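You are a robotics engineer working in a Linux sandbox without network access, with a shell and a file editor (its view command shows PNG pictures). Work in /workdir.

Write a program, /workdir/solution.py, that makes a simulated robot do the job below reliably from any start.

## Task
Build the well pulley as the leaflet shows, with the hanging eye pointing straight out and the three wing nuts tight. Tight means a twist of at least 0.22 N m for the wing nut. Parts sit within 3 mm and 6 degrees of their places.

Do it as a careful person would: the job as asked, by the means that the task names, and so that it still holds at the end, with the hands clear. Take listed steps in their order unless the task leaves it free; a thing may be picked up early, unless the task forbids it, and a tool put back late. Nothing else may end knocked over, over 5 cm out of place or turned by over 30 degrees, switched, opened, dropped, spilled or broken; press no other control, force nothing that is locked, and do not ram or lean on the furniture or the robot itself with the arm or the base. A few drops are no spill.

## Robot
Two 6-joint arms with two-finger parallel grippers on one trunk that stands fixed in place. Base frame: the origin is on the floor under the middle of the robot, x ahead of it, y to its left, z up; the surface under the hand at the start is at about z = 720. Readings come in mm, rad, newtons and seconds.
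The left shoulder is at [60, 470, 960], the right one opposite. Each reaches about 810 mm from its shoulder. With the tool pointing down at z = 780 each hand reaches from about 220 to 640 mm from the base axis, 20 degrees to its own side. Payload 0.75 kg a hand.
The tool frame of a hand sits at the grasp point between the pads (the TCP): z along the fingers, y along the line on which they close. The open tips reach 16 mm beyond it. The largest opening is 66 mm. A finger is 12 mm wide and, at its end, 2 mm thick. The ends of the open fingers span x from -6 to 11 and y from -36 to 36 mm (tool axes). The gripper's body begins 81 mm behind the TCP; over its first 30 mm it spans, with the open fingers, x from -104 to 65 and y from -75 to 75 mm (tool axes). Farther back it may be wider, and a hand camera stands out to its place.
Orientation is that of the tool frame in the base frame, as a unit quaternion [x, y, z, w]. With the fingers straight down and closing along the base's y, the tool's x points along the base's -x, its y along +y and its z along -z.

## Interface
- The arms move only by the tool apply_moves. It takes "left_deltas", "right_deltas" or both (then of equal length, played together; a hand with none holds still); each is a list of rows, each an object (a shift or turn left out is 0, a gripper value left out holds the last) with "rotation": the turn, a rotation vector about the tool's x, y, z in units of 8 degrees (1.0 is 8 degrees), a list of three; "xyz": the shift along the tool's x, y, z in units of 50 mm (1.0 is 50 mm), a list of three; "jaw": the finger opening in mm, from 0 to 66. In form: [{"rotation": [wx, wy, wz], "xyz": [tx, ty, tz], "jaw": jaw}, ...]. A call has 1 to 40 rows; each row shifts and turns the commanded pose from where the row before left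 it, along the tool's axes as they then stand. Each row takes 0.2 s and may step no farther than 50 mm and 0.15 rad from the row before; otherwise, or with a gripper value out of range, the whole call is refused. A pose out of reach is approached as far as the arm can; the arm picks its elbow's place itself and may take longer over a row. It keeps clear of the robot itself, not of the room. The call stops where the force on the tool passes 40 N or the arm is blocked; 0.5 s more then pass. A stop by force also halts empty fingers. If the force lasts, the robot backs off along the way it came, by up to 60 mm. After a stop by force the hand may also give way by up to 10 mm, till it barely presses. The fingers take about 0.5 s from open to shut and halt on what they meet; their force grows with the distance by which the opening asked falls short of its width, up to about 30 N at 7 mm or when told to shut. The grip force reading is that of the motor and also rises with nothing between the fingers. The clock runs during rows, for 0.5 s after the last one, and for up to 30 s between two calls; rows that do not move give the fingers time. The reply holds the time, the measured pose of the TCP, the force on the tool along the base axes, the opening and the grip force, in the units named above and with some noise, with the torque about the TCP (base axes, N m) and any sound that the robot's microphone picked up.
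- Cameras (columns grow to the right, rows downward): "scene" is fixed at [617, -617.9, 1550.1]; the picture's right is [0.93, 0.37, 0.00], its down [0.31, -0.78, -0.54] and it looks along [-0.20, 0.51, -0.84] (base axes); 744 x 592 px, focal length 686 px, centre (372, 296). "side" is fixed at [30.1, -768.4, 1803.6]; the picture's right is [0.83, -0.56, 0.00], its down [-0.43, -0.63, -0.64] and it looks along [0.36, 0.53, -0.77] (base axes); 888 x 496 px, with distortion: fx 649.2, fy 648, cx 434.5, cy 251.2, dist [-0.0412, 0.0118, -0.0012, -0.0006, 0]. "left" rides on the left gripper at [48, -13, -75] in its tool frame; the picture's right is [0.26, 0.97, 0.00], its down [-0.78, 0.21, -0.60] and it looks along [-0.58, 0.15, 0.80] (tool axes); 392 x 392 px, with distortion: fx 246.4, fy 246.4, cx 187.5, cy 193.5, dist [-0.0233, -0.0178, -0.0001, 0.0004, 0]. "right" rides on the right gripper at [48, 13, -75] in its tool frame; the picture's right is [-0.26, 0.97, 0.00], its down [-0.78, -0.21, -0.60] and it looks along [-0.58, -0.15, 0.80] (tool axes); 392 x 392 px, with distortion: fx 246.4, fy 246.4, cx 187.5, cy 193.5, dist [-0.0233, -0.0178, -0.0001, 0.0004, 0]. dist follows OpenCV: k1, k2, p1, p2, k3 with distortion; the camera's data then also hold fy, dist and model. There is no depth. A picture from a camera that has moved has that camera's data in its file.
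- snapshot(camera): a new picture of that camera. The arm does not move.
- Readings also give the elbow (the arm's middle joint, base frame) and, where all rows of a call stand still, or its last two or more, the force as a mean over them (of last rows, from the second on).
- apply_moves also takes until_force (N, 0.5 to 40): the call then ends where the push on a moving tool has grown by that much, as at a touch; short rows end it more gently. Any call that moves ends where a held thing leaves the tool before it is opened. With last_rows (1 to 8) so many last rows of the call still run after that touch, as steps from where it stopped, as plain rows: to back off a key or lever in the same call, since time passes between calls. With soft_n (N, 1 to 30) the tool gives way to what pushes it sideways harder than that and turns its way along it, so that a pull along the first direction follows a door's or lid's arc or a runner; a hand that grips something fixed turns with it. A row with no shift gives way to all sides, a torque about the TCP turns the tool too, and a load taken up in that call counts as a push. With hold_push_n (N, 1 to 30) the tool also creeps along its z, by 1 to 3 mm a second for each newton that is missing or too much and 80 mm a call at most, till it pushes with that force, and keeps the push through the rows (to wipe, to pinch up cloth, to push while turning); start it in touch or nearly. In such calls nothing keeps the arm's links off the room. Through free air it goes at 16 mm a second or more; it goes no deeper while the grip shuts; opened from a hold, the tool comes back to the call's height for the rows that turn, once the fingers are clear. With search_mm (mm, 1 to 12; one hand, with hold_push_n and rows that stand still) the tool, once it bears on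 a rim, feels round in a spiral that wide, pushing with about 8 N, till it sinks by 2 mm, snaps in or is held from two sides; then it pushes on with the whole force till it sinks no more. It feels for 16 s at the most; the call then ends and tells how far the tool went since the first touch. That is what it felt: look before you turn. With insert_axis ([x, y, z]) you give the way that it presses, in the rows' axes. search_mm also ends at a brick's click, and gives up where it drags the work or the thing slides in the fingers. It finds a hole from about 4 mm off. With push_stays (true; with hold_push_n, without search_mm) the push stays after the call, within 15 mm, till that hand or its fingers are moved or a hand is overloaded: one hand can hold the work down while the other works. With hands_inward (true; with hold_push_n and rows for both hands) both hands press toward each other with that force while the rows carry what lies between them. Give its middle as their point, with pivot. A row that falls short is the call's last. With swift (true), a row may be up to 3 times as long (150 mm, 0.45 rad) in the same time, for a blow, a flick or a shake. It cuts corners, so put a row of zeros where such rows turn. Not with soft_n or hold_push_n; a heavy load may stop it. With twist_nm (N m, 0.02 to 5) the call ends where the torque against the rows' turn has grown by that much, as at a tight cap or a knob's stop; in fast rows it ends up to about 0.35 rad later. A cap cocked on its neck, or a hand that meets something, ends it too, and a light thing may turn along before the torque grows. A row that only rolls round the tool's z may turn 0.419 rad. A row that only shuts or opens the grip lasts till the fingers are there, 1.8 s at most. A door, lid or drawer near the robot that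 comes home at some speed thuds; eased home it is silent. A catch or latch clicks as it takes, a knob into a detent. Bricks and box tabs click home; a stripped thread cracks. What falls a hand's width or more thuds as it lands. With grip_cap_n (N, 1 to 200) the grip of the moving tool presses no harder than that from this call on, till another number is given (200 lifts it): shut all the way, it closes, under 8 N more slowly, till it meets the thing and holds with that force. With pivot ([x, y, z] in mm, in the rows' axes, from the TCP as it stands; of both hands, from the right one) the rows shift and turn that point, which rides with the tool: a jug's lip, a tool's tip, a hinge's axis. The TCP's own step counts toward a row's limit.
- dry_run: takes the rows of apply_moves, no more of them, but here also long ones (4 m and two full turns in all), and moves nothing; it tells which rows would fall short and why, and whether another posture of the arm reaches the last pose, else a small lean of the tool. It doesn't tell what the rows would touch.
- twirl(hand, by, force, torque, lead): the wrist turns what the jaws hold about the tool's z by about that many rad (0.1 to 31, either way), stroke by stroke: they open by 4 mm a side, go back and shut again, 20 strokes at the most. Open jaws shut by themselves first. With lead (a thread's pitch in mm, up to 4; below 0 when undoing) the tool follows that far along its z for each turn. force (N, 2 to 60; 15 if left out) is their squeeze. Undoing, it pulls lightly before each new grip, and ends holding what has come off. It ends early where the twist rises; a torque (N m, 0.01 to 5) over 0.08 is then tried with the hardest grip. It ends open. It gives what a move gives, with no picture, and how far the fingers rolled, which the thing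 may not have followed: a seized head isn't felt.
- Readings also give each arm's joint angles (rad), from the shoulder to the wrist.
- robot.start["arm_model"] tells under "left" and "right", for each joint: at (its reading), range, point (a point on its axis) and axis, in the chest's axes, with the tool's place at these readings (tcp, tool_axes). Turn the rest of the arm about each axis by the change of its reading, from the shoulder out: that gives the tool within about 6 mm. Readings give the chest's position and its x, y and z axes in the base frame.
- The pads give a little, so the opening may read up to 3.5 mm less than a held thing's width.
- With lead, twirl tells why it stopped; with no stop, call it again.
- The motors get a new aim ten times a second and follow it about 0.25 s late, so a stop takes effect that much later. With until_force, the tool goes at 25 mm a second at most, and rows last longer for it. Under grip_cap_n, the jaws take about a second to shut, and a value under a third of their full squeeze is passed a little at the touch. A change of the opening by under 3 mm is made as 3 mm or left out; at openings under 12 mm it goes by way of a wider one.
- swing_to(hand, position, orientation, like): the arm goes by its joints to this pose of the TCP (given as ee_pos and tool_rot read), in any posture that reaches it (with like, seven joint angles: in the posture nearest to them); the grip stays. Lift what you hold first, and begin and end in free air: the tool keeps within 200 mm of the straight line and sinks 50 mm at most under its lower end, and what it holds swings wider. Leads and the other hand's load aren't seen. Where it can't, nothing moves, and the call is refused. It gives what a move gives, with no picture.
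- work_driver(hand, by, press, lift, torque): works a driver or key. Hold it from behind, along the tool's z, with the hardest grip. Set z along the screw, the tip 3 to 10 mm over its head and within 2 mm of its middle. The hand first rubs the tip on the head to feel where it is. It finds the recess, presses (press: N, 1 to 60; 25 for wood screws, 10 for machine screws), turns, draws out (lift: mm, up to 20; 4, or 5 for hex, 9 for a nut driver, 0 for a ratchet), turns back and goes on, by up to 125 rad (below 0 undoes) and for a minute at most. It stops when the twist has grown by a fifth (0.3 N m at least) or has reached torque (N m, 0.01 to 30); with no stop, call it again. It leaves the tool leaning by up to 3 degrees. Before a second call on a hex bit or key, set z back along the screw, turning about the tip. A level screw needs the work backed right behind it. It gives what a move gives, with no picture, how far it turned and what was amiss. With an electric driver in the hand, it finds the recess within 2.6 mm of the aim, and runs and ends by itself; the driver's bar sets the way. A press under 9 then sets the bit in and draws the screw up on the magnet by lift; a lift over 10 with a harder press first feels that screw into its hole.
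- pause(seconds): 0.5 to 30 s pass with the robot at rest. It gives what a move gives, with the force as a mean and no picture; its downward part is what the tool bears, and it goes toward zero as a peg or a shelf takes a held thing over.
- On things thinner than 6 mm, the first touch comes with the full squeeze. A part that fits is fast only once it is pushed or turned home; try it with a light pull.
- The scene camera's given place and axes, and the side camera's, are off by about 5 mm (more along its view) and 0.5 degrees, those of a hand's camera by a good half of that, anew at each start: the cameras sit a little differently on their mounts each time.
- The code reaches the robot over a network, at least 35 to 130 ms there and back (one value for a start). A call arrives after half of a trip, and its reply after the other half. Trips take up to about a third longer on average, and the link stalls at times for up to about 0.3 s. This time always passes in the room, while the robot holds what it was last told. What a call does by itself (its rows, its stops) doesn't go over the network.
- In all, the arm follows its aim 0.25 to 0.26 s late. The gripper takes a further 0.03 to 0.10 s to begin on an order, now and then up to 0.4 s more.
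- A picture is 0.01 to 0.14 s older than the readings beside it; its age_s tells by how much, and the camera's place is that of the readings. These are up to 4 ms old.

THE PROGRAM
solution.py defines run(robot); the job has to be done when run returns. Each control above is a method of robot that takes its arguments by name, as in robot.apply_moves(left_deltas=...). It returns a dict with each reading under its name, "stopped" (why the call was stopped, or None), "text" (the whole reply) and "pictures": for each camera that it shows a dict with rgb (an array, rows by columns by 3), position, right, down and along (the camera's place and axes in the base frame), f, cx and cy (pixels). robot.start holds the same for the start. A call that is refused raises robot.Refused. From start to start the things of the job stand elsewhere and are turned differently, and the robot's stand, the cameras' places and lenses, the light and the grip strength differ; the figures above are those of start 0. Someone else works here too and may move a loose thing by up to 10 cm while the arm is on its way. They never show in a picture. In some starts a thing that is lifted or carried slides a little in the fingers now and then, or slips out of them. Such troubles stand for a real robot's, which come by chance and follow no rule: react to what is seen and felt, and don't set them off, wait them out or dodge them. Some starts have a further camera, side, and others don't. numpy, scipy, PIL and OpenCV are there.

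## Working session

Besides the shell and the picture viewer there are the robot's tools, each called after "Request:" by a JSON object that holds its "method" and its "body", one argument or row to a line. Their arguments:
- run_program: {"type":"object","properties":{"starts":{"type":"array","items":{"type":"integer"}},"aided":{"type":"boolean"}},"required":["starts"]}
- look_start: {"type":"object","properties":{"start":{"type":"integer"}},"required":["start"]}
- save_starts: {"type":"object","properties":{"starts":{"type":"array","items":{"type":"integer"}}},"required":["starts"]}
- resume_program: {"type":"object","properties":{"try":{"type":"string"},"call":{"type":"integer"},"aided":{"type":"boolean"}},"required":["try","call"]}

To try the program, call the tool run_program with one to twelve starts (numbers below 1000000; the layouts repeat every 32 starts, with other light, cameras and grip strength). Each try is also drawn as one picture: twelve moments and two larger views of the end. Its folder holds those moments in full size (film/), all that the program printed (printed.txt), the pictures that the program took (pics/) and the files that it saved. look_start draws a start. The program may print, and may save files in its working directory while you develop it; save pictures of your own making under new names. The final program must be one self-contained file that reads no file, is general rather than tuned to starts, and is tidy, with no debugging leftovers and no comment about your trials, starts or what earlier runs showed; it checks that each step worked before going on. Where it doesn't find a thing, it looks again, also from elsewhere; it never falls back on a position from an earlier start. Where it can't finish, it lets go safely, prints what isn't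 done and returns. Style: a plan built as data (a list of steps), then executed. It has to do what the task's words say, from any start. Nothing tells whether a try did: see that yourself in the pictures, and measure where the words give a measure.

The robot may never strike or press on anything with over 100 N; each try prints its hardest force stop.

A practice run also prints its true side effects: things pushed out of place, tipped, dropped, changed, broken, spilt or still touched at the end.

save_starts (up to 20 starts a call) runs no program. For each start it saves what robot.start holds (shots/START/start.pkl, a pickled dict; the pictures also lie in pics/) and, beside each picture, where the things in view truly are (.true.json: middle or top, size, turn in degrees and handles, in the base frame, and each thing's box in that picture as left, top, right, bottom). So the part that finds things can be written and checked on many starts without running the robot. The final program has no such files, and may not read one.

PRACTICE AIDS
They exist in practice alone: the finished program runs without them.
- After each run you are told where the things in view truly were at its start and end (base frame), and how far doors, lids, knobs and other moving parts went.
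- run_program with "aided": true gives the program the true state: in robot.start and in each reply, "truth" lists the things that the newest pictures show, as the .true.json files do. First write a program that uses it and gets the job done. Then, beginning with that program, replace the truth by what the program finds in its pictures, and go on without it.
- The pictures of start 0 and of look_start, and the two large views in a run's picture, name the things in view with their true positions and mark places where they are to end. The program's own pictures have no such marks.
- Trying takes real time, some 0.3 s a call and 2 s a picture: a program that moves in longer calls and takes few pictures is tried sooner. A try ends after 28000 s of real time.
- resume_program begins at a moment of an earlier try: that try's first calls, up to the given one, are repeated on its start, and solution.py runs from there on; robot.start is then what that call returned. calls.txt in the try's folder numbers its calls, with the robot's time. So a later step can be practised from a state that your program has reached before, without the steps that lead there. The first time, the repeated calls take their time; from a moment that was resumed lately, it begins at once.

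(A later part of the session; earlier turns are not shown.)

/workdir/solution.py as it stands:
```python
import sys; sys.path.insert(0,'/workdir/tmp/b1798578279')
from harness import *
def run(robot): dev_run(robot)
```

View /workdir/tmp/a.png

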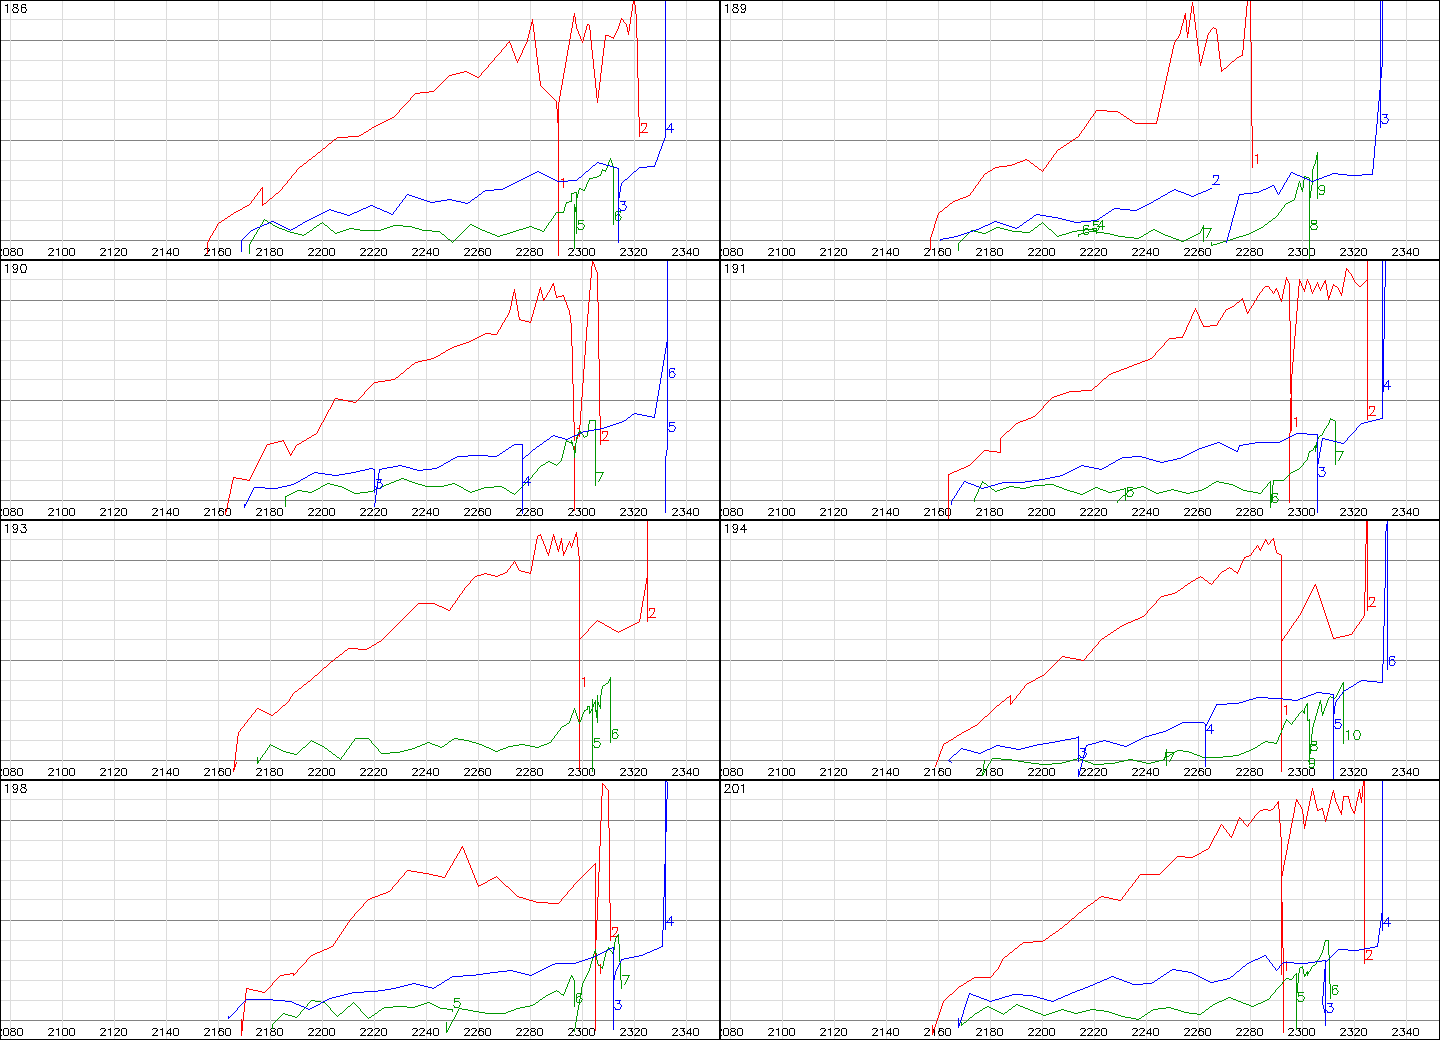

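```bash
cd /workdir; ls; wc -l src/*; cat dev/build.py; ls runs | tail -12
```

```text
dev
exp
pics
runs
shots
solution.py
src
start0
tmp
truth_all.txt
   303 src/p1_geometry.py
   127 src/p2_arm.py
   467 src/p3_vision.py
   205 src/p4_motion.py
   325 src/p5_planning.py
   278 src/p6_finding.py
   305 src/p7_scout.py
   244 src/p8_handling.py
   343 src/p9a_building.py
   154 src/p9b_screwing.py
    68 src/p9c_plan.py
  2819 total
import glob,sys
def source(upto='p9'):
    return ''.join(open(f).read() for f in sorted(glob.glob('/workdir/src/p*.py')) if f.split('/')[-1][:2]<=upto)
if __name__=='__main__':
    s=source(sys.argv[1] if len(sys.argv)>1 else 'p9')
    for f in sys.argv[2:]: s+='\n\n'+open(f).read()
    open('/workdir/solution.py','w').write(s)
028_start182
029_start171
030_start184
030_start187
031_start186
031_start189
031_start190
031_start191
031_start193
031_start194
031_start198
031_start201
```

```bash
cd /workdir; cat src/p9b*.py; cat src/p9c*.py
```

```text
# ----------------------------------------------------------------------------------------------------- screwing

THREAD = 1.25 / (2 * np.pi)     # mm for each rad
STROKE_END, LAG = 1.95, 0.78    # the wrist's roll at the end of a stroke, and how far the wings then trail the fingers
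SPANNER, CLEAR = 23, 54         # openings at which the fingers drive the wings, and pass round them
# Twists in N m as they are read, friction included. The middle nut comes last and takes some of the load off the
# end nuts, so these are done up much harder than the 0.22 N m asked for.
MIDDLE_TWIST, END_TWIST = 0.39, 1.15


class Builder(Stacker):
    """Runs the wing nuts down and tightens them."""

    def roll(self, hand, to, jaw, pace=0.4, **options):
        """Sets the fingers and rolls the wrist alone. False if the roll is stopped."""
        rows, aim = [{"jaw": float(jaw)}], hand.aim
        for angle in np.linspace(aim[5], to, int(abs(to - aim[5]) / pace) + 2)[1:]:
            rows += hand.rows_for([np.r_[aim[:5], angle]])
        hand.way[5] = np.sign(to - aim[5])
        try:
            self.send(hand, rows[:40], **options)
        except Trouble:
            return False
        return True

    def watch_nut(self, hand, seat, moved=1.0):
        nut = self.seated[seat]
        self.tracker.doubt(nut, (0.05, 0.05, 0.1, 0.001, 0.001, 0.15))
        if self.refit([self.view(hand)], self.base, np.outer(vec(0.5, 2, 6) * moved, SHOVE), 0.55) < 0.33:
            raise Trouble("the pulley is not where it was seen")

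    def run_down(self, seat):
        """Drives a nut round with the fingers beside its wings, half a turn a stroke, till it meets the strap."""
        hand, nut, point, stops = self.nearer_hand(self.stud(seat)), self.seated[seat], Z * 12, 0

        def tool(yaw, roll):
            return upright_tool(hand, self.stud(seat, np.clip(nut.pose.p[2] + 14, 58, 64)), yaw, point, roll)

        self.reach_for(hand, nut, lambda: tool(self.where(nut).yaw, -1.2), CLEAR, 18)
        for _ in range(22):
            # The joints would creep on toward aims that still lead them.
            if hand.way[:3].any():
                self.relax(hand, 0)
            near = nut.pose.p[2] < seat.height + 1.7
            wings = hand.q[5] - wrap(self.where(nut).yaw - hand.tool.yaw, np.pi)
            free = self.roll(hand, STROKE_END, SPANNER, 0.12 if near else 0.4, twist_nm=0.1)
            stops = 0 if free else stops + 1
            turned = max(hand.q[5] - LAG - wings, 0)
            nut.pose = nut.pose.turned(rot(-Z * turned)).shifted(-Z * THREAD * turned)
            spare = self.base.pose.into(hand.tool.out(Z * 16))[2] - CLEAR / 2 * np.sin(hand.tool.tilt) - seat.height
            if spare < 2:
                self.rise(hand, 3.5 - spare)
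                self.relax(hand, 0)
            self.roll(hand, STROKE_END - np.pi - LAG if free else hand.q[5] - LAG, CLEAR)
            self.watch_nut(hand, seat, 1 if free else 6)
            if stops and nut.pose.p[2] < seat.height + 2 * min(stops, 2):
                return self.rise(hand, 25)
            if stops == 3:
                break
            self.settle(hand, tool(hand.tool.yaw if free else self.where(nut).yaw, hand.q[5] if free else -1.2), point, (1.3, 2), 3)
        raise Trouble("the nut does not run down")

    def hand_for(self, seat):
        """The hand on the side of the pulley where a stud is; the nearer one for the middle."""
        return self.nearer_hand(self.base.pose.out(X * seat.along * 5))

    def steady(self, hand):
        """Grips the drilled strap by the end that is nearer to a hand, which leans well away from the other studs."""
        if self.helper is hand:
            return
        self.recover()
        room, outward = self.room(), np.pi * (self.base.pose.into(hand.shoulder)[0] < 0)

        def tool(lean):
            end, R = self.base.pose @ flat(Z * 41, outward), hand_axes(self.base.pose.yaw + outward, -lean)
            return Pose(end.out(X * 82) - R @ PAD, R)

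        lean = min(np.arange(29, 51, 3) * DEG, key=lambda each: hand.strain(tool(each)) + room.crowding(tool(each), [60]) - 8 * each)
        self.reach_for(hand, self.base, lambda: tool(lean), 62, 25)
        self.set_jaw(hand, 0)
        if abs(hand.width - 43.7) > 3.5:
            raise Trouble(f"the fingers shut to {hand.width} mm on the drilled strap")
        self.relax(hand, 0)
        self.tracker.doubt(self.base, 1.5 * SHOVE)
        self.helper = hand

    def on_hub(self, hand, seat, roll):
        """The pose in which a hand grips the hub of a nut, close behind the wings, with its wrist near a roll."""
        halfway = upright_tool(hand, self.stud(seat, seat.height + 8.3), self.where(self.seated[seat]).yaw - 0.65, PAD, roll)
        return halfway.turned(rot(Z * 0.35), self.stud(seat))

    def stroke(self, hand, seat, start):
        """How far a hand can turn from a pose about a stud, till it is out of reach or close to the other hand."""
        room = self.room()
        for turn in np.arange(0, 3, 0.1):
            tool = start.turned(rot(-Z * turn), self.stud(seat))
            if not hand.reaches(hand.solve(tool)) or room.gap(BODY, tool) < 12:
                break
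        return turn - 0.1

    def wrench(self, hand, seat, roll, tight):
        """Grips a nut by its hub and turns against the wings, till it takes a twist or the stroke ends. Returns the twist."""
        nut, twists, turn = self.seated[seat], [0.0], 0.0
        self.reach_for(hand, nut, lambda: self.on_hub(hand, seat, roll), 27, 17)
        self.set_jaw(hand, 0)
        if not 12 < hand.width < 22:
            raise Trouble(f"the fingers shut to {hand.width} mm on the nut's hub")
        self.relax(hand, 0)
        start, stroke = hand.tool, self.stroke(hand, seat, hand.tool)
        while turn < stroke and np.mean(twists[-2:]) < tight:
            turn = min(turn + np.clip(0.3 * (tight - twists[-1]), 0.025, 0.14), stroke)
            self.follow(hand, [hand.solve(start.turned(rot(-Z * turn), self.stud(seat)))], rest=2, free=False)
            twists.append(-hand.torque @ hand.tool.axis)
        nut.pose = nut.pose.turned(rot(-Z * max(turn - twists[-1] / 2, 0)))
        self.relax(hand, 0)
        self.set_jaw(hand, 30)
        self.rise(hand, 40)
        self.watch_nut(hand, seat, 2)
        self.measure(seat, hand)
        return np.mean(twists[-2:])

    def tighten(self, seat):
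        """Turns a nut till it is tight, while the other hand holds the pulley. Either hand may turn the middle nut."""
        hand, tight = self.hand_for(seat), MIDDLE_TWIST if seat is WHEEL_NUT else END_TWIST
        self.recover()
        if not self.measure(seat):
            raise Trouble("the nut is not seen on its stud")
        for strokes in range(8):
            self.steady(self.other(hand))
            start = max((self.on_hub(hand, seat, roll) for roll in (-1.6, 1.6)), key=lambda each: self.stroke(hand, seat, each))
            if seat is WHEEL_NUT and self.stroke(hand, seat, start) < 0.65 - 0.05 * strokes:
                hand = self.other(hand)
                continue
            twist = self.wrench(hand, seat, hand.solve(start)[5], tight)
            if twist >= tight:
                print(f"The nut has taken a twist of {twist:.2f} N m.")
                return
        raise Trouble("the nut does not come tight")

    def check_pulley(self):
        """Looks at the whole pulley and measures each part against its seat."""
        self.recover()
        self.look_at([self.stud(seat, 25) for seat in NUTS], 170)
        for seat, thing in self.seated.items():
            turned = max(thing.pose.tilt, abs(thing.pose.yaw) * (seat is EYE))
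            if norm(thing.pose.p - seat.pose().p) > 3 or turned > 6 * DEG:
                raise Trouble(f"the {seat.kind} is {norm(thing.pose.p - seat.pose().p):.1f} mm and {turned / DEG:.0f} degrees off")

    def withdraw(self):
        self.recover()
        for hand in self.hands.values():
            self.park(hand)


# ------------------------------------------------------------------------------------------------------ the plan

@dataclass(frozen=True)
class Step:
    """One step of the job: its aim, and the builder's methods that reach and check it, with their arguments."""
    aim: str
    methods: tuple
    arguments: tuple = ()

    def do(self, builder):
        for method in self.methods:
            getattr(builder, method)(*self.arguments)


PLAN = [
    Step("find the kit", ("survey",)),
    Step("lay the studded strap on the mat", ("lay_out",)),
    Step("put a washer on the middle stud", ("fit",), (LOW_WASHER,)),
    Step("put the bush on the middle stud", ("fit",), (BUSH,)),
    Step("put the wheel on the bush", ("fit",), (WHEEL,)),
    Step("put the second washer on the middle stud", ("fit",), (HIGH_WASHER,)),
    Step("put the sleeve on one end stud", ("fit",), (SLEEVE,)),
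    Step("put the eye on the other end stud", ("fit",), (EYE,)),
    Step("put the drilled strap on the studs", ("fit",), (TOP_STRAP,)),
    Step("bring the drilled strap right down", ("bed_strap",)),
    Step("point the eye straight out", ("aim_eye",), (1.5,)),
    Step("run a wing nut down over the eye", ("fit", "run_down"), (EYE_NUT,)),
    Step("run a wing nut down over the wheel", ("fit", "run_down"), (WHEEL_NUT,)),
    Step("run a wing nut down over the sleeve", ("fit", "run_down"), (SLEEVE_NUT,)),
    Step("see that the eye still points straight out", ("aim_eye",), (3.5,)),
    Step("tighten the nut over the eye", ("tighten",), (EYE_NUT,)),
    Step("tighten the nut over the sleeve", ("tighten",), (SLEEVE_NUT,)),
    Step("tighten the nut over the wheel", ("tighten",), (WHEEL_NUT,)),
    Step("check the pulley", ("check_pulley",)),
]
TRIES = 7


def succeeds(*actions):
    """Runs some actions; says what went wrong, if anything did."""
    try:
        for action in actions:
            action()
    except Exception as trouble:
        print(f"  {trouble}")
        return False
    return True


def carry_out(step, builder):
    for attempt in range(TRIES):
        if succeeds(*[builder.look_again] * (attempt > 0), lambda: step.do(builder)):
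            return True
        if not any(succeeds(builder.recover) for _ in range(3)):
            succeeds(builder.give_up_holds)
    return False


def run(robot):
    builder = Builder(robot)
    left = list(PLAN)
    while left and carry_out(left[0], builder):
        print(f"Done: {left.pop(0).aim}.")
    any(succeeds(builder.withdraw) for _ in range(3))
    if left:
        print("Not done: " + "; ".join(step.aim for step in left) + ".")
```

```bash
cd /workdir/dev; cat rv.py; cat sub.py; cat mk.sh; cat ../exp/full.py; grep -n "hub\|left the tool" ../runs/031_start*/log.txt | head -20
```

```text
import sys;sys.path[:0]=['/workdir/tmp','/workdir/dev']
from harness import *
import glob
def rundir(n,s): return '/workdir/runs/%03d_start%d'%(n,s)
def shots(d):
    S,log=pickle.load(open(d+'/shots.pkl','rb'));F=sorted((f for f in glob.glob(d+'/pics/*.png') if '/000_' not in f),key=lambda f:int(f.split('/')[-1].split('_')[0]))
    for s,f in zip(S[len(S)-len(F):] if len(F)<len(S) else S,F[-len(S):]): s.append(f)
    return S,log
def picture(d,S):
    v=S[0];v.rgb=cv2.imread(S[4])[...,::-1].copy();v.free=np.ones(v.rgb.shape[:2],np.uint8);return v
def crop(d,S,z=2,half=None,kind=None,pairs=True,pt=vec(2,0,20)):
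    v=picture(d,S);c=S[2].out(pt)
    if kind: c=min((p.out(SHAPES[k].centre) for k,p in S[1] if k==kind),key=lambda p:norm(v.pixels(p)-190)+1000*(v.pose.into(p)[2]<0))
    return overlay(v,[(SHAPES[k],p) for k,p in S[1]] if pairs else [],z,(c,half) if half else None)
def show(items,z=2,n=4,half=None,**k):
    "items: (run, start, [shot numbers as in the log]) ..."
    ims=[]
    for r,s,idx in items:
        d=rundir(r,s);S=shots(d)[0]
        ims+=[crop(d,S[i-1],z,half,**k) for i in idx]
    tile(ims,n)
def calls(r,s,a,b,h='right'):
    for n,k,kw,x in shots(rundir(r,s))[1]:
        if a<=n<=b and k=='apply_moves':
            m=[key for key in kw if 'deltas' in key][0];h=m.split('_')[0]
            print(n,h[0],len(kw[m]),x[h+'_ee_pos'],'F',x[h+'_ft_force'],'w',x[h+'_grip_width'],np.round(x[h+'_joint angles'],2)[[0,1,3,4,5,6]].tolist(),(x['stopped'] or '')[:50])
def aims(r,s,a,b,h='right'):
    "commanded joints against measured ones, call by call"
    st=pickle.load(open(glob.glob(f'/workdir/shots/{s%32}/start.pkl')[0],'rb'));arm=Arm(st,h);cmd=None
    for n,k,kw,x in shots(rundir(r,s))[1]:
        if cmd is None: cmd=arm.read(st)
        if k!='apply_moves' or h+'_deltas' not in kw: continue
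        path=[]
        for row in kw[h+'_deltas']:
            cmd=cmd@Pose(vec(*row.get('xyz',(0,0,0)))*50,rot(vec(*row.get('rotation',(0,0,0)))*8*DEG));path.append(arm.inverse(cmd))
        q=arm.inverse(arm.read(x))
        if a<=n<=b:
            i=int(x['stopped'].split('row ')[1].split()[0])-1 if x['stopped'] and 'row ' in x['stopped'] else -1
            print(n,len(path),'q',(q/DEG).round(1),'aim-q',((path[i]-q)/DEG).round(1),'F',x[h+'_ft_force'],'w',x[h+'_grip_width'],(x['stopped'] or '')[11:70])
        if x['stopped']: cmd=arm.read(x)
import json
class Fake:
    Refused=RuntimeError
    def __init__(s,start): s.start=start
def start_of(d):
    if os.path.exists(d+'/start.pkl'): return pickle.load(open(d+'/start.pkl','rb'))
    return pickle.load(open('/workdir/shots/%d/start.pkl'%(int(d.split('start')[-1])%32),'rb'))
def refeed(rig,s):
    "a view rebuilt from a logged shot"
    w=s[0];pic=dict(rgb=cv2.imread(s[4])[...,::-1].copy(),position=w.pose.p,right=w.pose.R[:,0],down=w.pose.R[:,1],along=w.pose.R[:,2],f=w.f[0],fy=w.f[1],cx=w.middle[0]+.5,cy=w.middle[1]+.5,dist=w.dist)
    for n,h in rig.hands.items(): rig._note_joints(h,w.joints[n])
    v=View(w.name,pic,w.joints,w.jaws);rig.tracker.mask_fingers(v);return v
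def truths(L,upto=1e9):
    T={}
    for n,k,kw,x in L:
        if n<=upto:
            for t in x.get('truth',[]): T[t['name']]=t
    return T
def rig_at(r,st,shot,cls=None):
    "a builder whose things lie as at a logged shot"
    d=rundir(r,st);S,L=shots(d);rig=(cls or Builder)(Fake(start_of(d)));used=[]
    for k,p in S[shot-1][1]:
        t=next(t for t in rig.tracker.things if t.kind==k and t not in used);used.append(t);t.pose=p
    return rig
def rig_full(r,st,shot,cls=None,seats=()):
    "a builder as at a logged shot: arm errors fitted to the logged camera poses, parts on seats held by the base"
    d=rundir(r,st);S,L=shots(d);rig=rig_at(r,st,shot,cls);T=rig.tracker
    for t in T.things:
        if t.pose is not None: T.put(t,t.pose,(.5,.5,.2,.003,.003,.005))
    for name in rig.hands:
        mine=[s[0] for s in S[:shot] if s[0].name==name][-14:]
        for it in range(3):
            cov=T.cov.copy()
            for w in mine:
                v=copy.copy(w);tw=T.aim(v);rows=twist_about_origin(-v.pose.p)@tw
                for i in range(6):
                    T.aim(v);miss=np.r_[w.pose.p-v.pose.p,rotvec(w.pose.R@v.pose.R.T)]
                    T._take_in(rows[i],miss[i],(1.5,.4*DEG)[i>2])
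            if it<2: T.cov=cov
    for seat in seats:
        t=min((t for t in rig.all(seat.kind) if t.holder is None and t.pose is not None),key=lambda t:norm(t.pose.p-rig.stud(seat,seat.height)))
        T.put(t,rig.base.pose.inv()@t.pose,SEATED/2,rig.base);rig.seated[seat]=t
    return rig,S,L
STACK=[LOW_WASHER,BUSH,WHEEL,HIGH_WASHER,SLEEVE,EYE,TOP_STRAP]
def scatter(series,w=260,h=260,title=''):
    "series: (x,y,colour)"
    im=np.full((h,w,3),255,np.uint8);xs=np.concatenate([s[0] for s in series]);ys=np.concatenate([s[1] for s in series])
    x0,x1=np.percentile(xs,(.5,99.5));y0,y1=np.percentile(ys,(.5,99.5))
    f=lambda x,y:(int(10+(x-x0)/(x1-x0+1e-9)*(w-20)),int(h-20-(y-y0)/(y1-y0+1e-9)*(h-40)))
    cv2.line(im,f(x0,0),f(x1,0),(200,200,200));cv2.line(im,f(0,y0),f(0,y1),(200,200,200))
    for X_,Y_,c in series:
        for x,y in zip(X_,Y_): cv2.circle(im,f(x,y),1,c,-1)
    cv2.putText(im,'%s y %.2f..%.2f'%(title,y0,y1),(3,12),0,.4,(0,0,0));cv2.putText(im,'x %.2f..%.2f'%(x0,x1),(3,h-4),0,.4,(0,0,0));cv2.rectangle(im,(0,0),(w-1,h-1),(0,0,0))
    return im
import glob
def sub(f,a,b,n=1):
    f=glob.glob(f'/workdir/src/{f}*')[0] if '/' not in f else f
    s=open(f).read();assert s.count(a)>=1,(f,a);assert n==0 or s.count(a)==1,('many',f,a);open(f,'w').write(s.replace(a,b))
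def cut(f,a,b,new):
    "replace from the start of a up to the start of b"
    f=glob.glob(f'/workdir/src/{f}*')[0] if '/' not in f else f
    s=open(f).read();i=s.index(a);j=s.index(b,i+1) if b else len(s);open(f,'w').write(s[:i]+new+s[j:])
#!/bin/bash
# mk.sh experiment.py : builds a throw-away solution.py that imports the core from a build folder
cd /workdir
B=tmp/b$(date +%s); mkdir -p $B
cat src/p*.py > $B/core.py; cp dev/harness.py $B/
cp $B/core.py tmp/core.py
( echo "import sys; sys.path.insert(0,'/workdir/$B')"; echo "from harness import *"; cat $1 ) > solution.py
python3 -c "import ast;ast.parse(open('solution.py').read())" && python3 solution.py
def run(robot): dev_run(robot)
../runs/031_start189/log.txt:229:[1388|276] TROUBLE  the fingers shut to 11.4 mm on the nut's hub t2148 cpu116 wall4417
../runs/031_start189/log.txt:238:[1481|289] TROUBLE  the fingers shut to 0.0 mm on the nut's hub t2298 cpu120 wall4934
../runs/031_start190/log.txt:208:[1174|245] TROUBLE  the left hand did not get there: stopped in row 1 (left hand): the held thing left the tool; the commanded pose is now the measured one t1914 cpu109 wall3500
../runs/031_start191/log.txt:39:[206|51] TROUBLE  the left hand did not get there: stopped in row 10 (left hand): the held thing left the tool; the commanded pose is now the measured one t375 cpu47 wall447
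../runs/031_start193/log.txt:131:[849|164] TROUBLE  the right hand did not get there: stopped in row 3 (right hand): the held thing left the tool; the commanded pose is now the measured one t1216 cpu86 wall1821
../runs/031_start194/log.txt:199:[1138|236]   roll 23 q5 1.95 T-0.01 w22.9 stopped in row 11 (left hand): the held thing left the tool; the commanded pose is now the measured one
../runs/031_start194/log.txt:251:[1599|302] TROUBLE  the fingers shut to 11.0 mm on the nut's hub t2525 cpu123 wall5737
```

```bash
cd /workdir; cat src/p1*.py src/p2*.py
```

```text
"""Builds the well pulley with two arms.

The hand cameras fit the outlines of known shapes. One Kalman filter holds the places of all things and the
errors of both arms, so that every picture also calibrates the arm that took it. Lengths are in mm, angles in rad.
"""
import os

os.environ.setdefault("OPENBLAS_NUM_THREADS", "1")

from contextlib import suppress
from copy import copy
from dataclasses import dataclass
from functools import cached_property

import cv2
import numpy as np
from scipy.spatial import ConvexHull, cKDTree

cv2.setNumThreads(1)

# ---------------------------------------------------------------------------------------------------- geometry

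DEG = np.pi / 180
X, Y, Z = np.eye(3)
TABLE = 720.0
norm = np.linalg.norm


def vec(*values):
    return np.array(values, float)


def unit(v):
    return v / np.maximum(norm(v, axis=-1, keepdims=True), 1e-12)


def cross(a, b):
    return a[..., [1, 2, 0]] * b[..., [2, 0, 1]] - a[..., [2, 0, 1]] * b[..., [1, 2, 0]]


def skew(v):
    return np.array([[0, -v[2], v[1]], [v[2], 0, -v[0]], [-v[1], v[0], 0]])


def rot(v):
    """The rotation matrix of a rotation vector."""
    return cv2.Rodrigues(np.array(v, float))[0]


def rotvec(R):
    """The rotation vector of a rotation matrix."""
    w = vec(R[2, 1] - R[1, 2], R[0, 2] - R[2, 0], R[1, 0] - R[0, 1]) / 2
    sine, cosine = norm(w), (np.trace(R) - 1) / 2
    if sine < 1e-4:
        return w if cosine > 0 else cv2.Rodrigues(R)[0].ravel()
    return w * np.arctan2(sine, cosine) / sine


def wrap(angle, period=2 * np.pi):
    return (angle + period / 2) % period - period / 2


def heading(v):
    return np.arctan2(v[1], v[0])


def level(angle):
    return vec(np.cos(angle), np.sin(angle), 0)


def between(a, b):
    return np.arctan2(norm(cross(a, b)), a @ b)


def swing(a, b):
    """The shortest rotation that takes direction a to direction b."""
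    axis = cross(a, b)
    if norm(axis) < 1e-9:
        axis = cross(a, X if abs(a[0]) < 0.9 else Y)
    return rot(unit(axis) * between(a, b))


def quaternion_matrix(quat):
    x, y, z, w = unit(vec(*quat))
    return np.eye(3) + 2 * w * skew((x, y, z)) + 2 * skew((x, y, z)) @ skew((x, y, z))


@dataclass(frozen=True)
class Pose:
    """A frame, or a stack of frames."""
    p: np.ndarray
    R: np.ndarray

    def __matmul__(self, other):
        return Pose(self.p + (self.R @ other.p[..., None])[..., 0], self.R @ other.R)

    def __getitem__(self, index):
        return Pose(self.p[index], self.R[index])

    def inv(self):
        return Pose(-self.R.T @ self.p, self.R.T)

    def out(self, points):
        """Points of this frame in the outer frame."""
        return points @ self.R.T + self.p

    def into(self, points):
        return (points - self.p) @ self.R

    def shifted(self, by):
        return Pose(self.p + by, self.R)

    def turned(self, R, about=None):
        about = self.p if about is None else about
        return Pose(about + R @ (self.p - about), R @ self.R)

    def nudged(self, twist):
        return Pose(self.p + twist[:3], rot(twist[3:]) @ self.R)

    def toward(self, other, share):
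        return Pose(self.p + (other.p - self.p) * share, rot(rotvec(other.R @ self.R.T) * share) @ self.R)

    @property
    def axis(self):
        return self.R[..., 2]

    @property
    def yaw(self):
        return heading(self.R[:, 0])

    @property
    def tilt(self):
        return between(self.axis, Z)


def flat(p, yaw=0.0):
    return Pose(vec(*p), rot(Z * yaw))


def stack(poses):
    return Pose(np.array([pose.p for pose in poses]), np.array([pose.R for pose in poses]))


def box(size, centre):
    return vec(*centre) + np.array([(i, j, k) for i in (-1, 1) for j in (-1, 1) for k in (-1, 1)]) * vec(*size) / 2


def lathe(profile, at=(0, 0), sides=24):
    """The corners of a solid of revolution with this (radius, height) profile."""
    a = np.arange(sides) * 2 * np.pi / sides
    grow = 2 / (1 + np.cos(np.pi / sides))
    return np.vstack([np.c_[at[0] + grow * r * np.cos(a), at[1] + grow * r * np.sin(a), np.full(sides, z)]
                      for r, z in profile])


def rod(a, b, radius, sides=8):
    a, b = vec(*a), vec(*b)
    return Pose(a, swing(Z, unit(b - a))).out(lathe([(radius, 0), (radius, norm(b - a))], sides=sides))


def circle(centre, radius, step=1.5):
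    """Points and tangents along a level circle."""
    a = np.linspace(0, 2 * np.pi, max(14, int(2 * np.pi * radius / step)), endpoint=False)
    return (vec(*centre) + radius * np.c_[np.cos(a), np.sin(a), 0 * a], np.c_[-np.sin(a), np.cos(a), 0 * a])


def line(a, b, step=1.5):
    a, b = vec(*a), vec(*b)
    n = max(1, int(norm(b - a) / step))
    return a + np.outer((np.arange(n) + 0.5) / n, b - a), np.tile(unit(b - a), (n, 1))


class Shape:
    """A rigid shape: convex solids, round holes (centre, radius, facing) and round wires (curve, radius).

    `fillers` are further solids that hide and collide but have no outline of their own; `hollows` are solids
    that have an outline but hide nothing.
    """

    def __init__(self, solids, holes=(), wires=(), fillers=(), hollows=(), step=1.5, creases=True):
        self.corners = np.vstack([*solids, *fillers, *hollows])
        self.centre = (self.corners.max(0) + self.corners.min(0)) / 2
        self.radius = norm(self.corners - self.centre, axis=1).max()
        self.solids = [*solids, *fillers]
        planes = [np.unique(ConvexHull(solid).equations.round(4), axis=0) for solid in self.solids]
        self.planes, self.planes_by_solid = np.vstack(planes), planes
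        self.first_plane = np.cumsum([0] + [len(p) for p in planes[:-1]])
        rows = [row for solid in (*solids, *hollows) for row in self._edges(solid, step)]
        for centre, radius, facing in holes:
            points, tangents = circle(centre, radius, min(step, 1.5))
            rows += [(p, t, Z * facing, Z * 0, 2 * np.pi * radius / len(points)) for p, t in zip(points, tangents)]
        self.points, self.tangents, self.face_a, self.face_b, self.lengths = map(np.array, zip(*rows))
        self.rim = ~self.face_b.any(1)
        self.crease = ((self.face_a * self.face_b).sum(1) < 0.6) & creases
        self.wires = wires
        cloud = np.vstack([self.corners, *([row[0] for row in self._edges(solid, 2 * step)] for solid in self.solids)])
        self.cloud = cloud[np.unique(np.rint(cloud / min(2 * step, 5)), axis=0, return_index=True)[1]]

    @staticmethod
    def _edges(solid, step):
        hull = ConvexHull(solid)
        for i, triangle in enumerate(hull.simplices):
            for k, j in enumerate(hull.neighbors[i]):
                a, b = hull.equations[i, :3], hull.equations[j, :3]
                if j > i and a @ b < 0.99999:
                    ends = solid[np.delete(triangle, k)]
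                    points, tangents = line(*ends, step)
                    yield from ((p, t, a, b, norm(ends[1] - ends[0]) / len(points)) for p, t in zip(points, tangents))

    def distance(self, points):
        """About how far points lie outside the shape; below zero inside."""
        heights = points @ self.planes[:, :3].T + self.planes[:, 3]
        return np.maximum.reduceat(heights, self.first_plane, axis=1).min(1)

    def hides(self, points, eye, grow=-0.15):
        """Which points the shape hides from an eye."""
        hidden = np.zeros(len(points), bool)
        way = eye - points
        along = np.clip(((self.centre - points) * way).sum(1) / (way * way).sum(1), 0, 1)
        near = norm(points + way * along[:, None] - self.centre, axis=1) < self.radius + max(grow, 0)
        if near.any():
            heights = points[near] @ self.planes[:, :3].T + self.planes[:, 3] - grow
            slopes = way[near] @ self.planes[:, :3].T
            meets = -heights / np.where(slopes == 0, 1e-9, slopes)
            enters = np.maximum.reduceat(np.where(slopes < 0, meets, 0), self.first_plane, axis=1)
            leaves = np.minimum.reduceat(np.where(slopes >= 0, meets, 1), self.first_plane, axis=1)
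            hidden[near] = (np.maximum(enters, 0) < np.minimum(leaves, 1)).any(1)
        return hidden

    def outline(self, eye):
        """The edges that an eye sees: points, tangents, outward directions (zero on creases) and lengths."""
        sight = eye - self.points
        a, b = (sight * self.face_a).sum(1) > 0, (sight * self.face_b).sum(1) > 0
        i = np.flatnonzero(np.where(self.rim, a, (a != b) | (a & self.crease)))
        outward = (self.face_a[i] + self.face_b[i]) * ((a != b) & ~self.rim)[i, None]
        parts = [(self.points[i], self.tangents[i], outward, self.lengths[i])]
        for (points, tangents), radius in self.wires:
            side = unit(cross(tangents, eye - points))
            lengths = np.full(len(points), norm(points[1] - points[0]))
            parts += [(points + s * radius * side, tangents, s * side, lengths) for s in (-1, 1)]
        parts = [np.concatenate(column) for column in zip(*parts)]
        seen = ~self.hides(parts[0], eye, -0.4 if self.wires else -0.15)
        return [column[seen] for column in parts]


# ------------------------------------------------------------------------------------------------------- the kit

PITCH = 75.0          # from stud to stud
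STUD_TOP = 55.0       # heights over the foot of the studded strap
PLATE = 4.0
EYE_REACH = 43.3      # from the axis of the eye's tube to the middle of its ring
WING = [(6.0, 2.0), (11.0, 2.0), (19.7, 10.9), (19.9, 17.2), (17.5, 19.9), (12.3, 19.9), (6.3, 9.0)]


def tube(radius, length, bore):
    return Shape([lathe([(radius, 0), (radius, length)])], [((0, 0, length), bore, 1), ((0, 0, 0), bore, -1)])


def ring_of_rods(centre, radius, thickness, count):
    corners = [vec(*centre) + radius * level(a) for a in np.linspace(0, 2 * np.pi, count + 1)]
    return [rod(a, b, thickness, 6) for a, b in zip(corners, corners[1:])]


def wheel_shape():
    ends = np.linspace(0, 2 * np.pi, 17)
    rim = [np.array([r * level(a) + Z * z for r in (45.9, 56) for a in pair for z in (4, 22)])
           for pair in zip(ends, ends[1:])]
    spokes = [(level(a) * 16 + Z * 13, level(a) * 44 + Z * 13) for a in (np.arange(4) + 0.5) * np.pi / 2]
    holes = [((0, 0, 13 + facing * half), r, facing) for facing in (1, -1) for r, half in ((8.2, 13), (45, 9.1))]
    return Shape([lathe([(15, 0), (15, 26)])], holes, [(line(a, b, 3), 3.3) for a, b in spokes],
                 rim + [rod(a, b, 3.1, 6) for a, b in spokes], [lathe([(56, 4), (56, 22.2)], sides=48)], step=3)


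def peg(x, y, radius, top):
    return lathe([(radius, 9), (radius, top)], (x, y), 10)


SHAPES = {
    "mat": Shape([box((270, 160, 5), (0, 0, 2.5))], step=6, creases=False),
    "parts board": Shape([box((180, 210, 9), (0, 0, 4.5))], step=5, fillers=[
        *(peg(x, -72, 3, 15) for x in (-58, 0, 58)), peg(-58, -5, 3.2, 25), peg(-58, 65, 3.2, 25), peg(0, 65, 3.2, 25),
        *(solid for x in (0, 58) for solid in (box((9, 36, 8), (x, -5, 13)), peg(x, -5, 3.2, 20.5)))]),
    "wheel board": Shape([box((220, 210, 9), (0, 0, 4.5))], step=5, fillers=[
        peg(45, 0, 5, 19), *(box((56, 8, 8), (-70, y, 13)) for y in (-50, 50))]),
    "leaflet": Shape([np.array([(x, y, z) for x in (-211, 211) for y, z in ((0, 0), (155, 268), (197, 0))])], step=8),
    "stand": Shape([box((200, 1300, 120), (95, 0, 60))], step=10),
    "clutter": Shape([np.array([(x, y, z) for x in (-300, 300) for y, z in ((0, 0), (60, 150), (300, 150), (300, 0))])],
                     step=10),
    "studded strap": Shape([box((180, 44, PLATE), (0, 0, PLATE / 2))] + [
        lathe([(4, PLATE), (4, STUD_TOP - 1.3), (3.1, STUD_TOP)], (x, 0), 16) for x in (-PITCH, 0, PITCH)], step=2),
    "drilled strap": Shape([box((180, 44, PLATE), (0, 0, PLATE / 2))], [
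        ((x, 0, z), 5, facing) for x in (-PITCH, 0, PITCH) for z, facing in ((PLATE, 1), (0, -1))], step=2),
    "washer": tube(14, 4, 4.6),
    "bush": tube(7.9, 27, 4.6),
    "sleeve": tube(8, 35, 4.8),
    "wheel": wheel_shape(),
    "eye": Shape([lathe([(10.4, 0), (10.4, 35)])], [((0, 0, 35), 4.8, 1), ((0, 0, 0), 4.8, -1)],
                 [(circle((EYE_REACH, 0, 17.5), 18, 2.5), 3.8), (line((11, 0, 17.5), (21, 0, 17.5), 2), 4.8)],
                 ring_of_rods((EYE_REACH, 0, 17.5), 18, 3.3, 12) + [rod((9, 0, 17.5), (24, 0, 17.5), 4.5)]),
    "nut": Shape([lathe([(8, 0), (7, 9)])] + [
        np.array([(s * x, y, z) for x, z in WING for y in (-1.6, 1.6)]) for s in (-1, 1)],
        [((0, 0, 9), 4.1, 1), ((0, 0, 0), 4.1, -1)]),
}


# ------------------------------------------------------------------------------------------------------ the arms

DOWN = np.diag([-1.0, 1.0, -1.0])


def hand_axes(yaw, tilt=0.0, lean=0.0):
    """Fingers down with the camera looking along yaw; tilt lifts the tips that way, lean lifts them to the left."""
    return rot(Z * yaw) @ rot(-Y * tilt) @ rot(X * lean) @ DOWN


def finger_solids(side):
    """One finger of the shut gripper in tool axes."""
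    blade = [(-1.5, 0, 16), (8, 0, 16), (-1.5, 2, 16), (8, 2, 16), (-17, 0, -52), (22, 0, -52),
             (-17, 22, -52), (22, 22, -52)]
    root = box((42, 34, 38), (3, 17, -62))
    return [np.array(blade, float) * (1, side, 1), root * (1, side, 1)]


FINGERS = {side: Shape(finger_solids(side)) for side in (-1, 1)}
BODY = Shape([box((56, 150, 32), (0, 0, -96)), box((50, 70, 45), (40, 0, -103)), box((90, 56, 55), (-60, 0, -122)),
              rod((0, 0, -110), (0, 0, -235), 42)], step=8)


class Arm:
    """The geometry of one arm. Joints: waist, shoulder, elbow, forearm roll, wrist pitch, wrist roll."""

    LOW = vec(-2.6, -0.9, 0.26, -2.9, 0.25, -2.98)
    HIGH = vec(2.6, 1.39, 2.7, 2.9, 2.12, 2.98)
    # How far each error of the arm is expected to lie from zero.
    SPREAD = np.r_[vec(1.5, 0.6, 0.7, 3.8, 1.8, 3.0) * DEG,      # joint offsets
                   vec(0.3, 0.3, 0.3) * DEG,                      # sag of shoulder, elbow and wrist
                   5.0, 2.0, 1.0, vec(0.15, 0.15) * DEG,          # place and lean of the base
                   1.0, 1.0,                                      # lengths of the links
                   vec(0.4, 0.4, 0.4), vec(0.1, 0.1, 0.1) * DEG,  # what is left, which changes as the arm moves
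                   vec(2, 2, 2), vec(0.3, 0.3, 0.3) * DEG]        # the camera on its mount
    REST, MOUNT = slice(16, 22), slice(22, 28)

    def __init__(self, start, name):
        model = start["arm_model"][name]
        points = np.array(model["point"])
        self.name = name
        self.shoulder = vec(*start["chest position"]) + points[1] @ np.array(start["chest axes"])
        self.upper, self.fore = norm(points[3] - points[1]), norm(points[5] - points[3])
        self.palm = norm(model["tcp"] - points[5])
        self.mount = self.read(start).inv() @ camera_pose(start["pictures"][name])
        self.errors = np.zeros(len(self.SPREAD))

    def read(self, reply):
        return Pose(vec(*reply[f"{self.name}_ee_pos"]), quaternion_matrix(reply[f"{self.name}_tool_rot"]))

    def chain(self, q):
        """The tool's pose, and a point on and the direction of each joint's axis."""
        waist = rot(Z * q[0])
        upper, fore = waist @ rot(Y * q[1]), waist @ rot(Y * (q[1] + q[2]))
        pitched = fore @ rot(Z * q[3]) @ rot(Y * q[4])
        elbow = self.shoulder + self.upper * upper[:, 2]
        wrist = elbow + self.fore * fore[:, 2]
        tool = Pose(wrist + self.palm * pitched[:, 2], pitched @ rot(Z * q[5]))
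        return (tool, np.array([self.shoulder, self.shoulder, elbow, wrist, wrist, wrist]),
                np.array([Z, waist[:, 1], waist[:, 1], fore[:, 2], pitched[:, 1], pitched[:, 2]]))

    def forward(self, q):
        return self.chain(q)[0]

    def inverse(self, tool):
        """The joints that the readings would show at this pose; out of reach, the elbow comes out straight."""
        x, y, z = np.moveaxis(tool.p - self.palm * tool.axis - self.shoulder, -1, 0)
        cosine = (x * x + y * y + z * z - self.upper ** 2 - self.fore ** 2) / (2 * self.upper * self.fore)
        waist, elbow = np.arctan2(y, x), np.arccos(np.clip(cosine, -1, 1))
        shoulder = (np.arctan2(np.hypot(x, y), z)
                    - np.arctan2(self.fore * np.sin(elbow), self.upper + self.fore * np.cos(elbow)))
        side = np.stack([-np.sin(waist), np.cos(waist), 0 * x], -1)
        fore = np.sin(shoulder + elbow)[..., None] * cross(side, Z) + np.cos(shoulder + elbow)[..., None] * Z
        W = np.stack([cross(side, fore), side, fore], -2) @ tool.R
        return np.stack([waist, shoulder, elbow, np.arctan2(W[..., 1, 2], W[..., 0, 2]),
                         np.arccos(np.clip(W[..., 2, 2], -1, 1)), np.arctan2(W[..., 2, 1], -W[..., 2, 0])], -1)

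    @staticmethod
    def load(q):
        """Gravity's torque on shoulder, elbow and wrist, as shares of the greatest."""
        wrist = np.sin(q[1] + q[2]) * np.cos(q[4]) + np.cos(q[1] + q[2]) * np.sin(q[4]) * np.cos(q[3])
        elbow = 0.8 * np.sin(q[1] + q[2]) + 0.2 * wrist
        return vec(0.6 * np.sin(q[1]) + 0.4 * elbow, elbow, wrist)

    def offsets(self, q):
        offsets = self.errors[:6].copy()
        offsets[[1, 2, 4]] += self.errors[6:9] * self.load(q)
        return offsets

    def true(self, q, twists=False):
        """Where the tool truly is at these readings; with twists, also how that changes with each error."""
        tool, points, axes = self.chain(q + self.offsets(q))
        joints = np.vstack([cross(axes, tool.p - points).T, axes.T])
        small = np.zeros((6, 13))
        small[:3, :3] = np.eye(3)
        small[:, 3:5] = np.vstack([-skew(tool.p - self.shoulder), np.eye(3)])[:, :2]
        small[:3, 5], small[:3, 6] = unit(points[2] - points[1]), axes[3]
        small[:, 7:] = np.eye(6)
        tool = tool.nudged(small @ self.errors[9:22])
        return (tool, np.hstack([joints, joints[:, [1, 2, 4]] * self.load(q), small])) if twists else tool

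    def true_mount(self):
        return self.mount.nudged(self.errors[self.MOUNT])

    def solve(self, tool):
        """The readings at which the tool truly has this pose."""
        aim = tool
        for _ in range(3):
            q = self.inverse(aim)
            q = q - self.offsets(q)
            aim = tool @ self.true(q).inv() @ aim if q[2] > 0.1 else aim
        return q

    def reaches(self, q):
        return bool(np.all(q >= self.LOW) and np.all(q <= self.HIGH))

    def strain(self, tools):
        """How awkward each pose of a stack is for the arm; infinite where it has no room left to correct itself."""
        q = self.inverse(tools) - self.errors[:6]
        spare = np.minimum((q - self.LOW) / vec(0.05, 0.05, 0.13, 0.3, 0.07, 0.12),
                           (self.HIGH - q) / vec(0.05, 0.03, 0.1, 0.3, 0.1, 0.12)).min(-1)
        over = np.maximum(0, np.stack([1.5 * (0.7 - q[..., 2]), 2.5 * (0.55 - q[..., 4]), 2 * (q[..., 4] - 1.8),
                                       0.6 * (np.abs(q[..., 3]) - 1.3), 0.3 * (np.abs(q[..., 5]) - 1.6), 12 * (1 - spare)]))
        tilts = np.arccos(np.clip(-tools.axis[..., 2], -1, 1))
        return np.where(spare > 0.25, (tilts / (45 * DEG)) ** 2 + over.sum(0), np.inf)
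```

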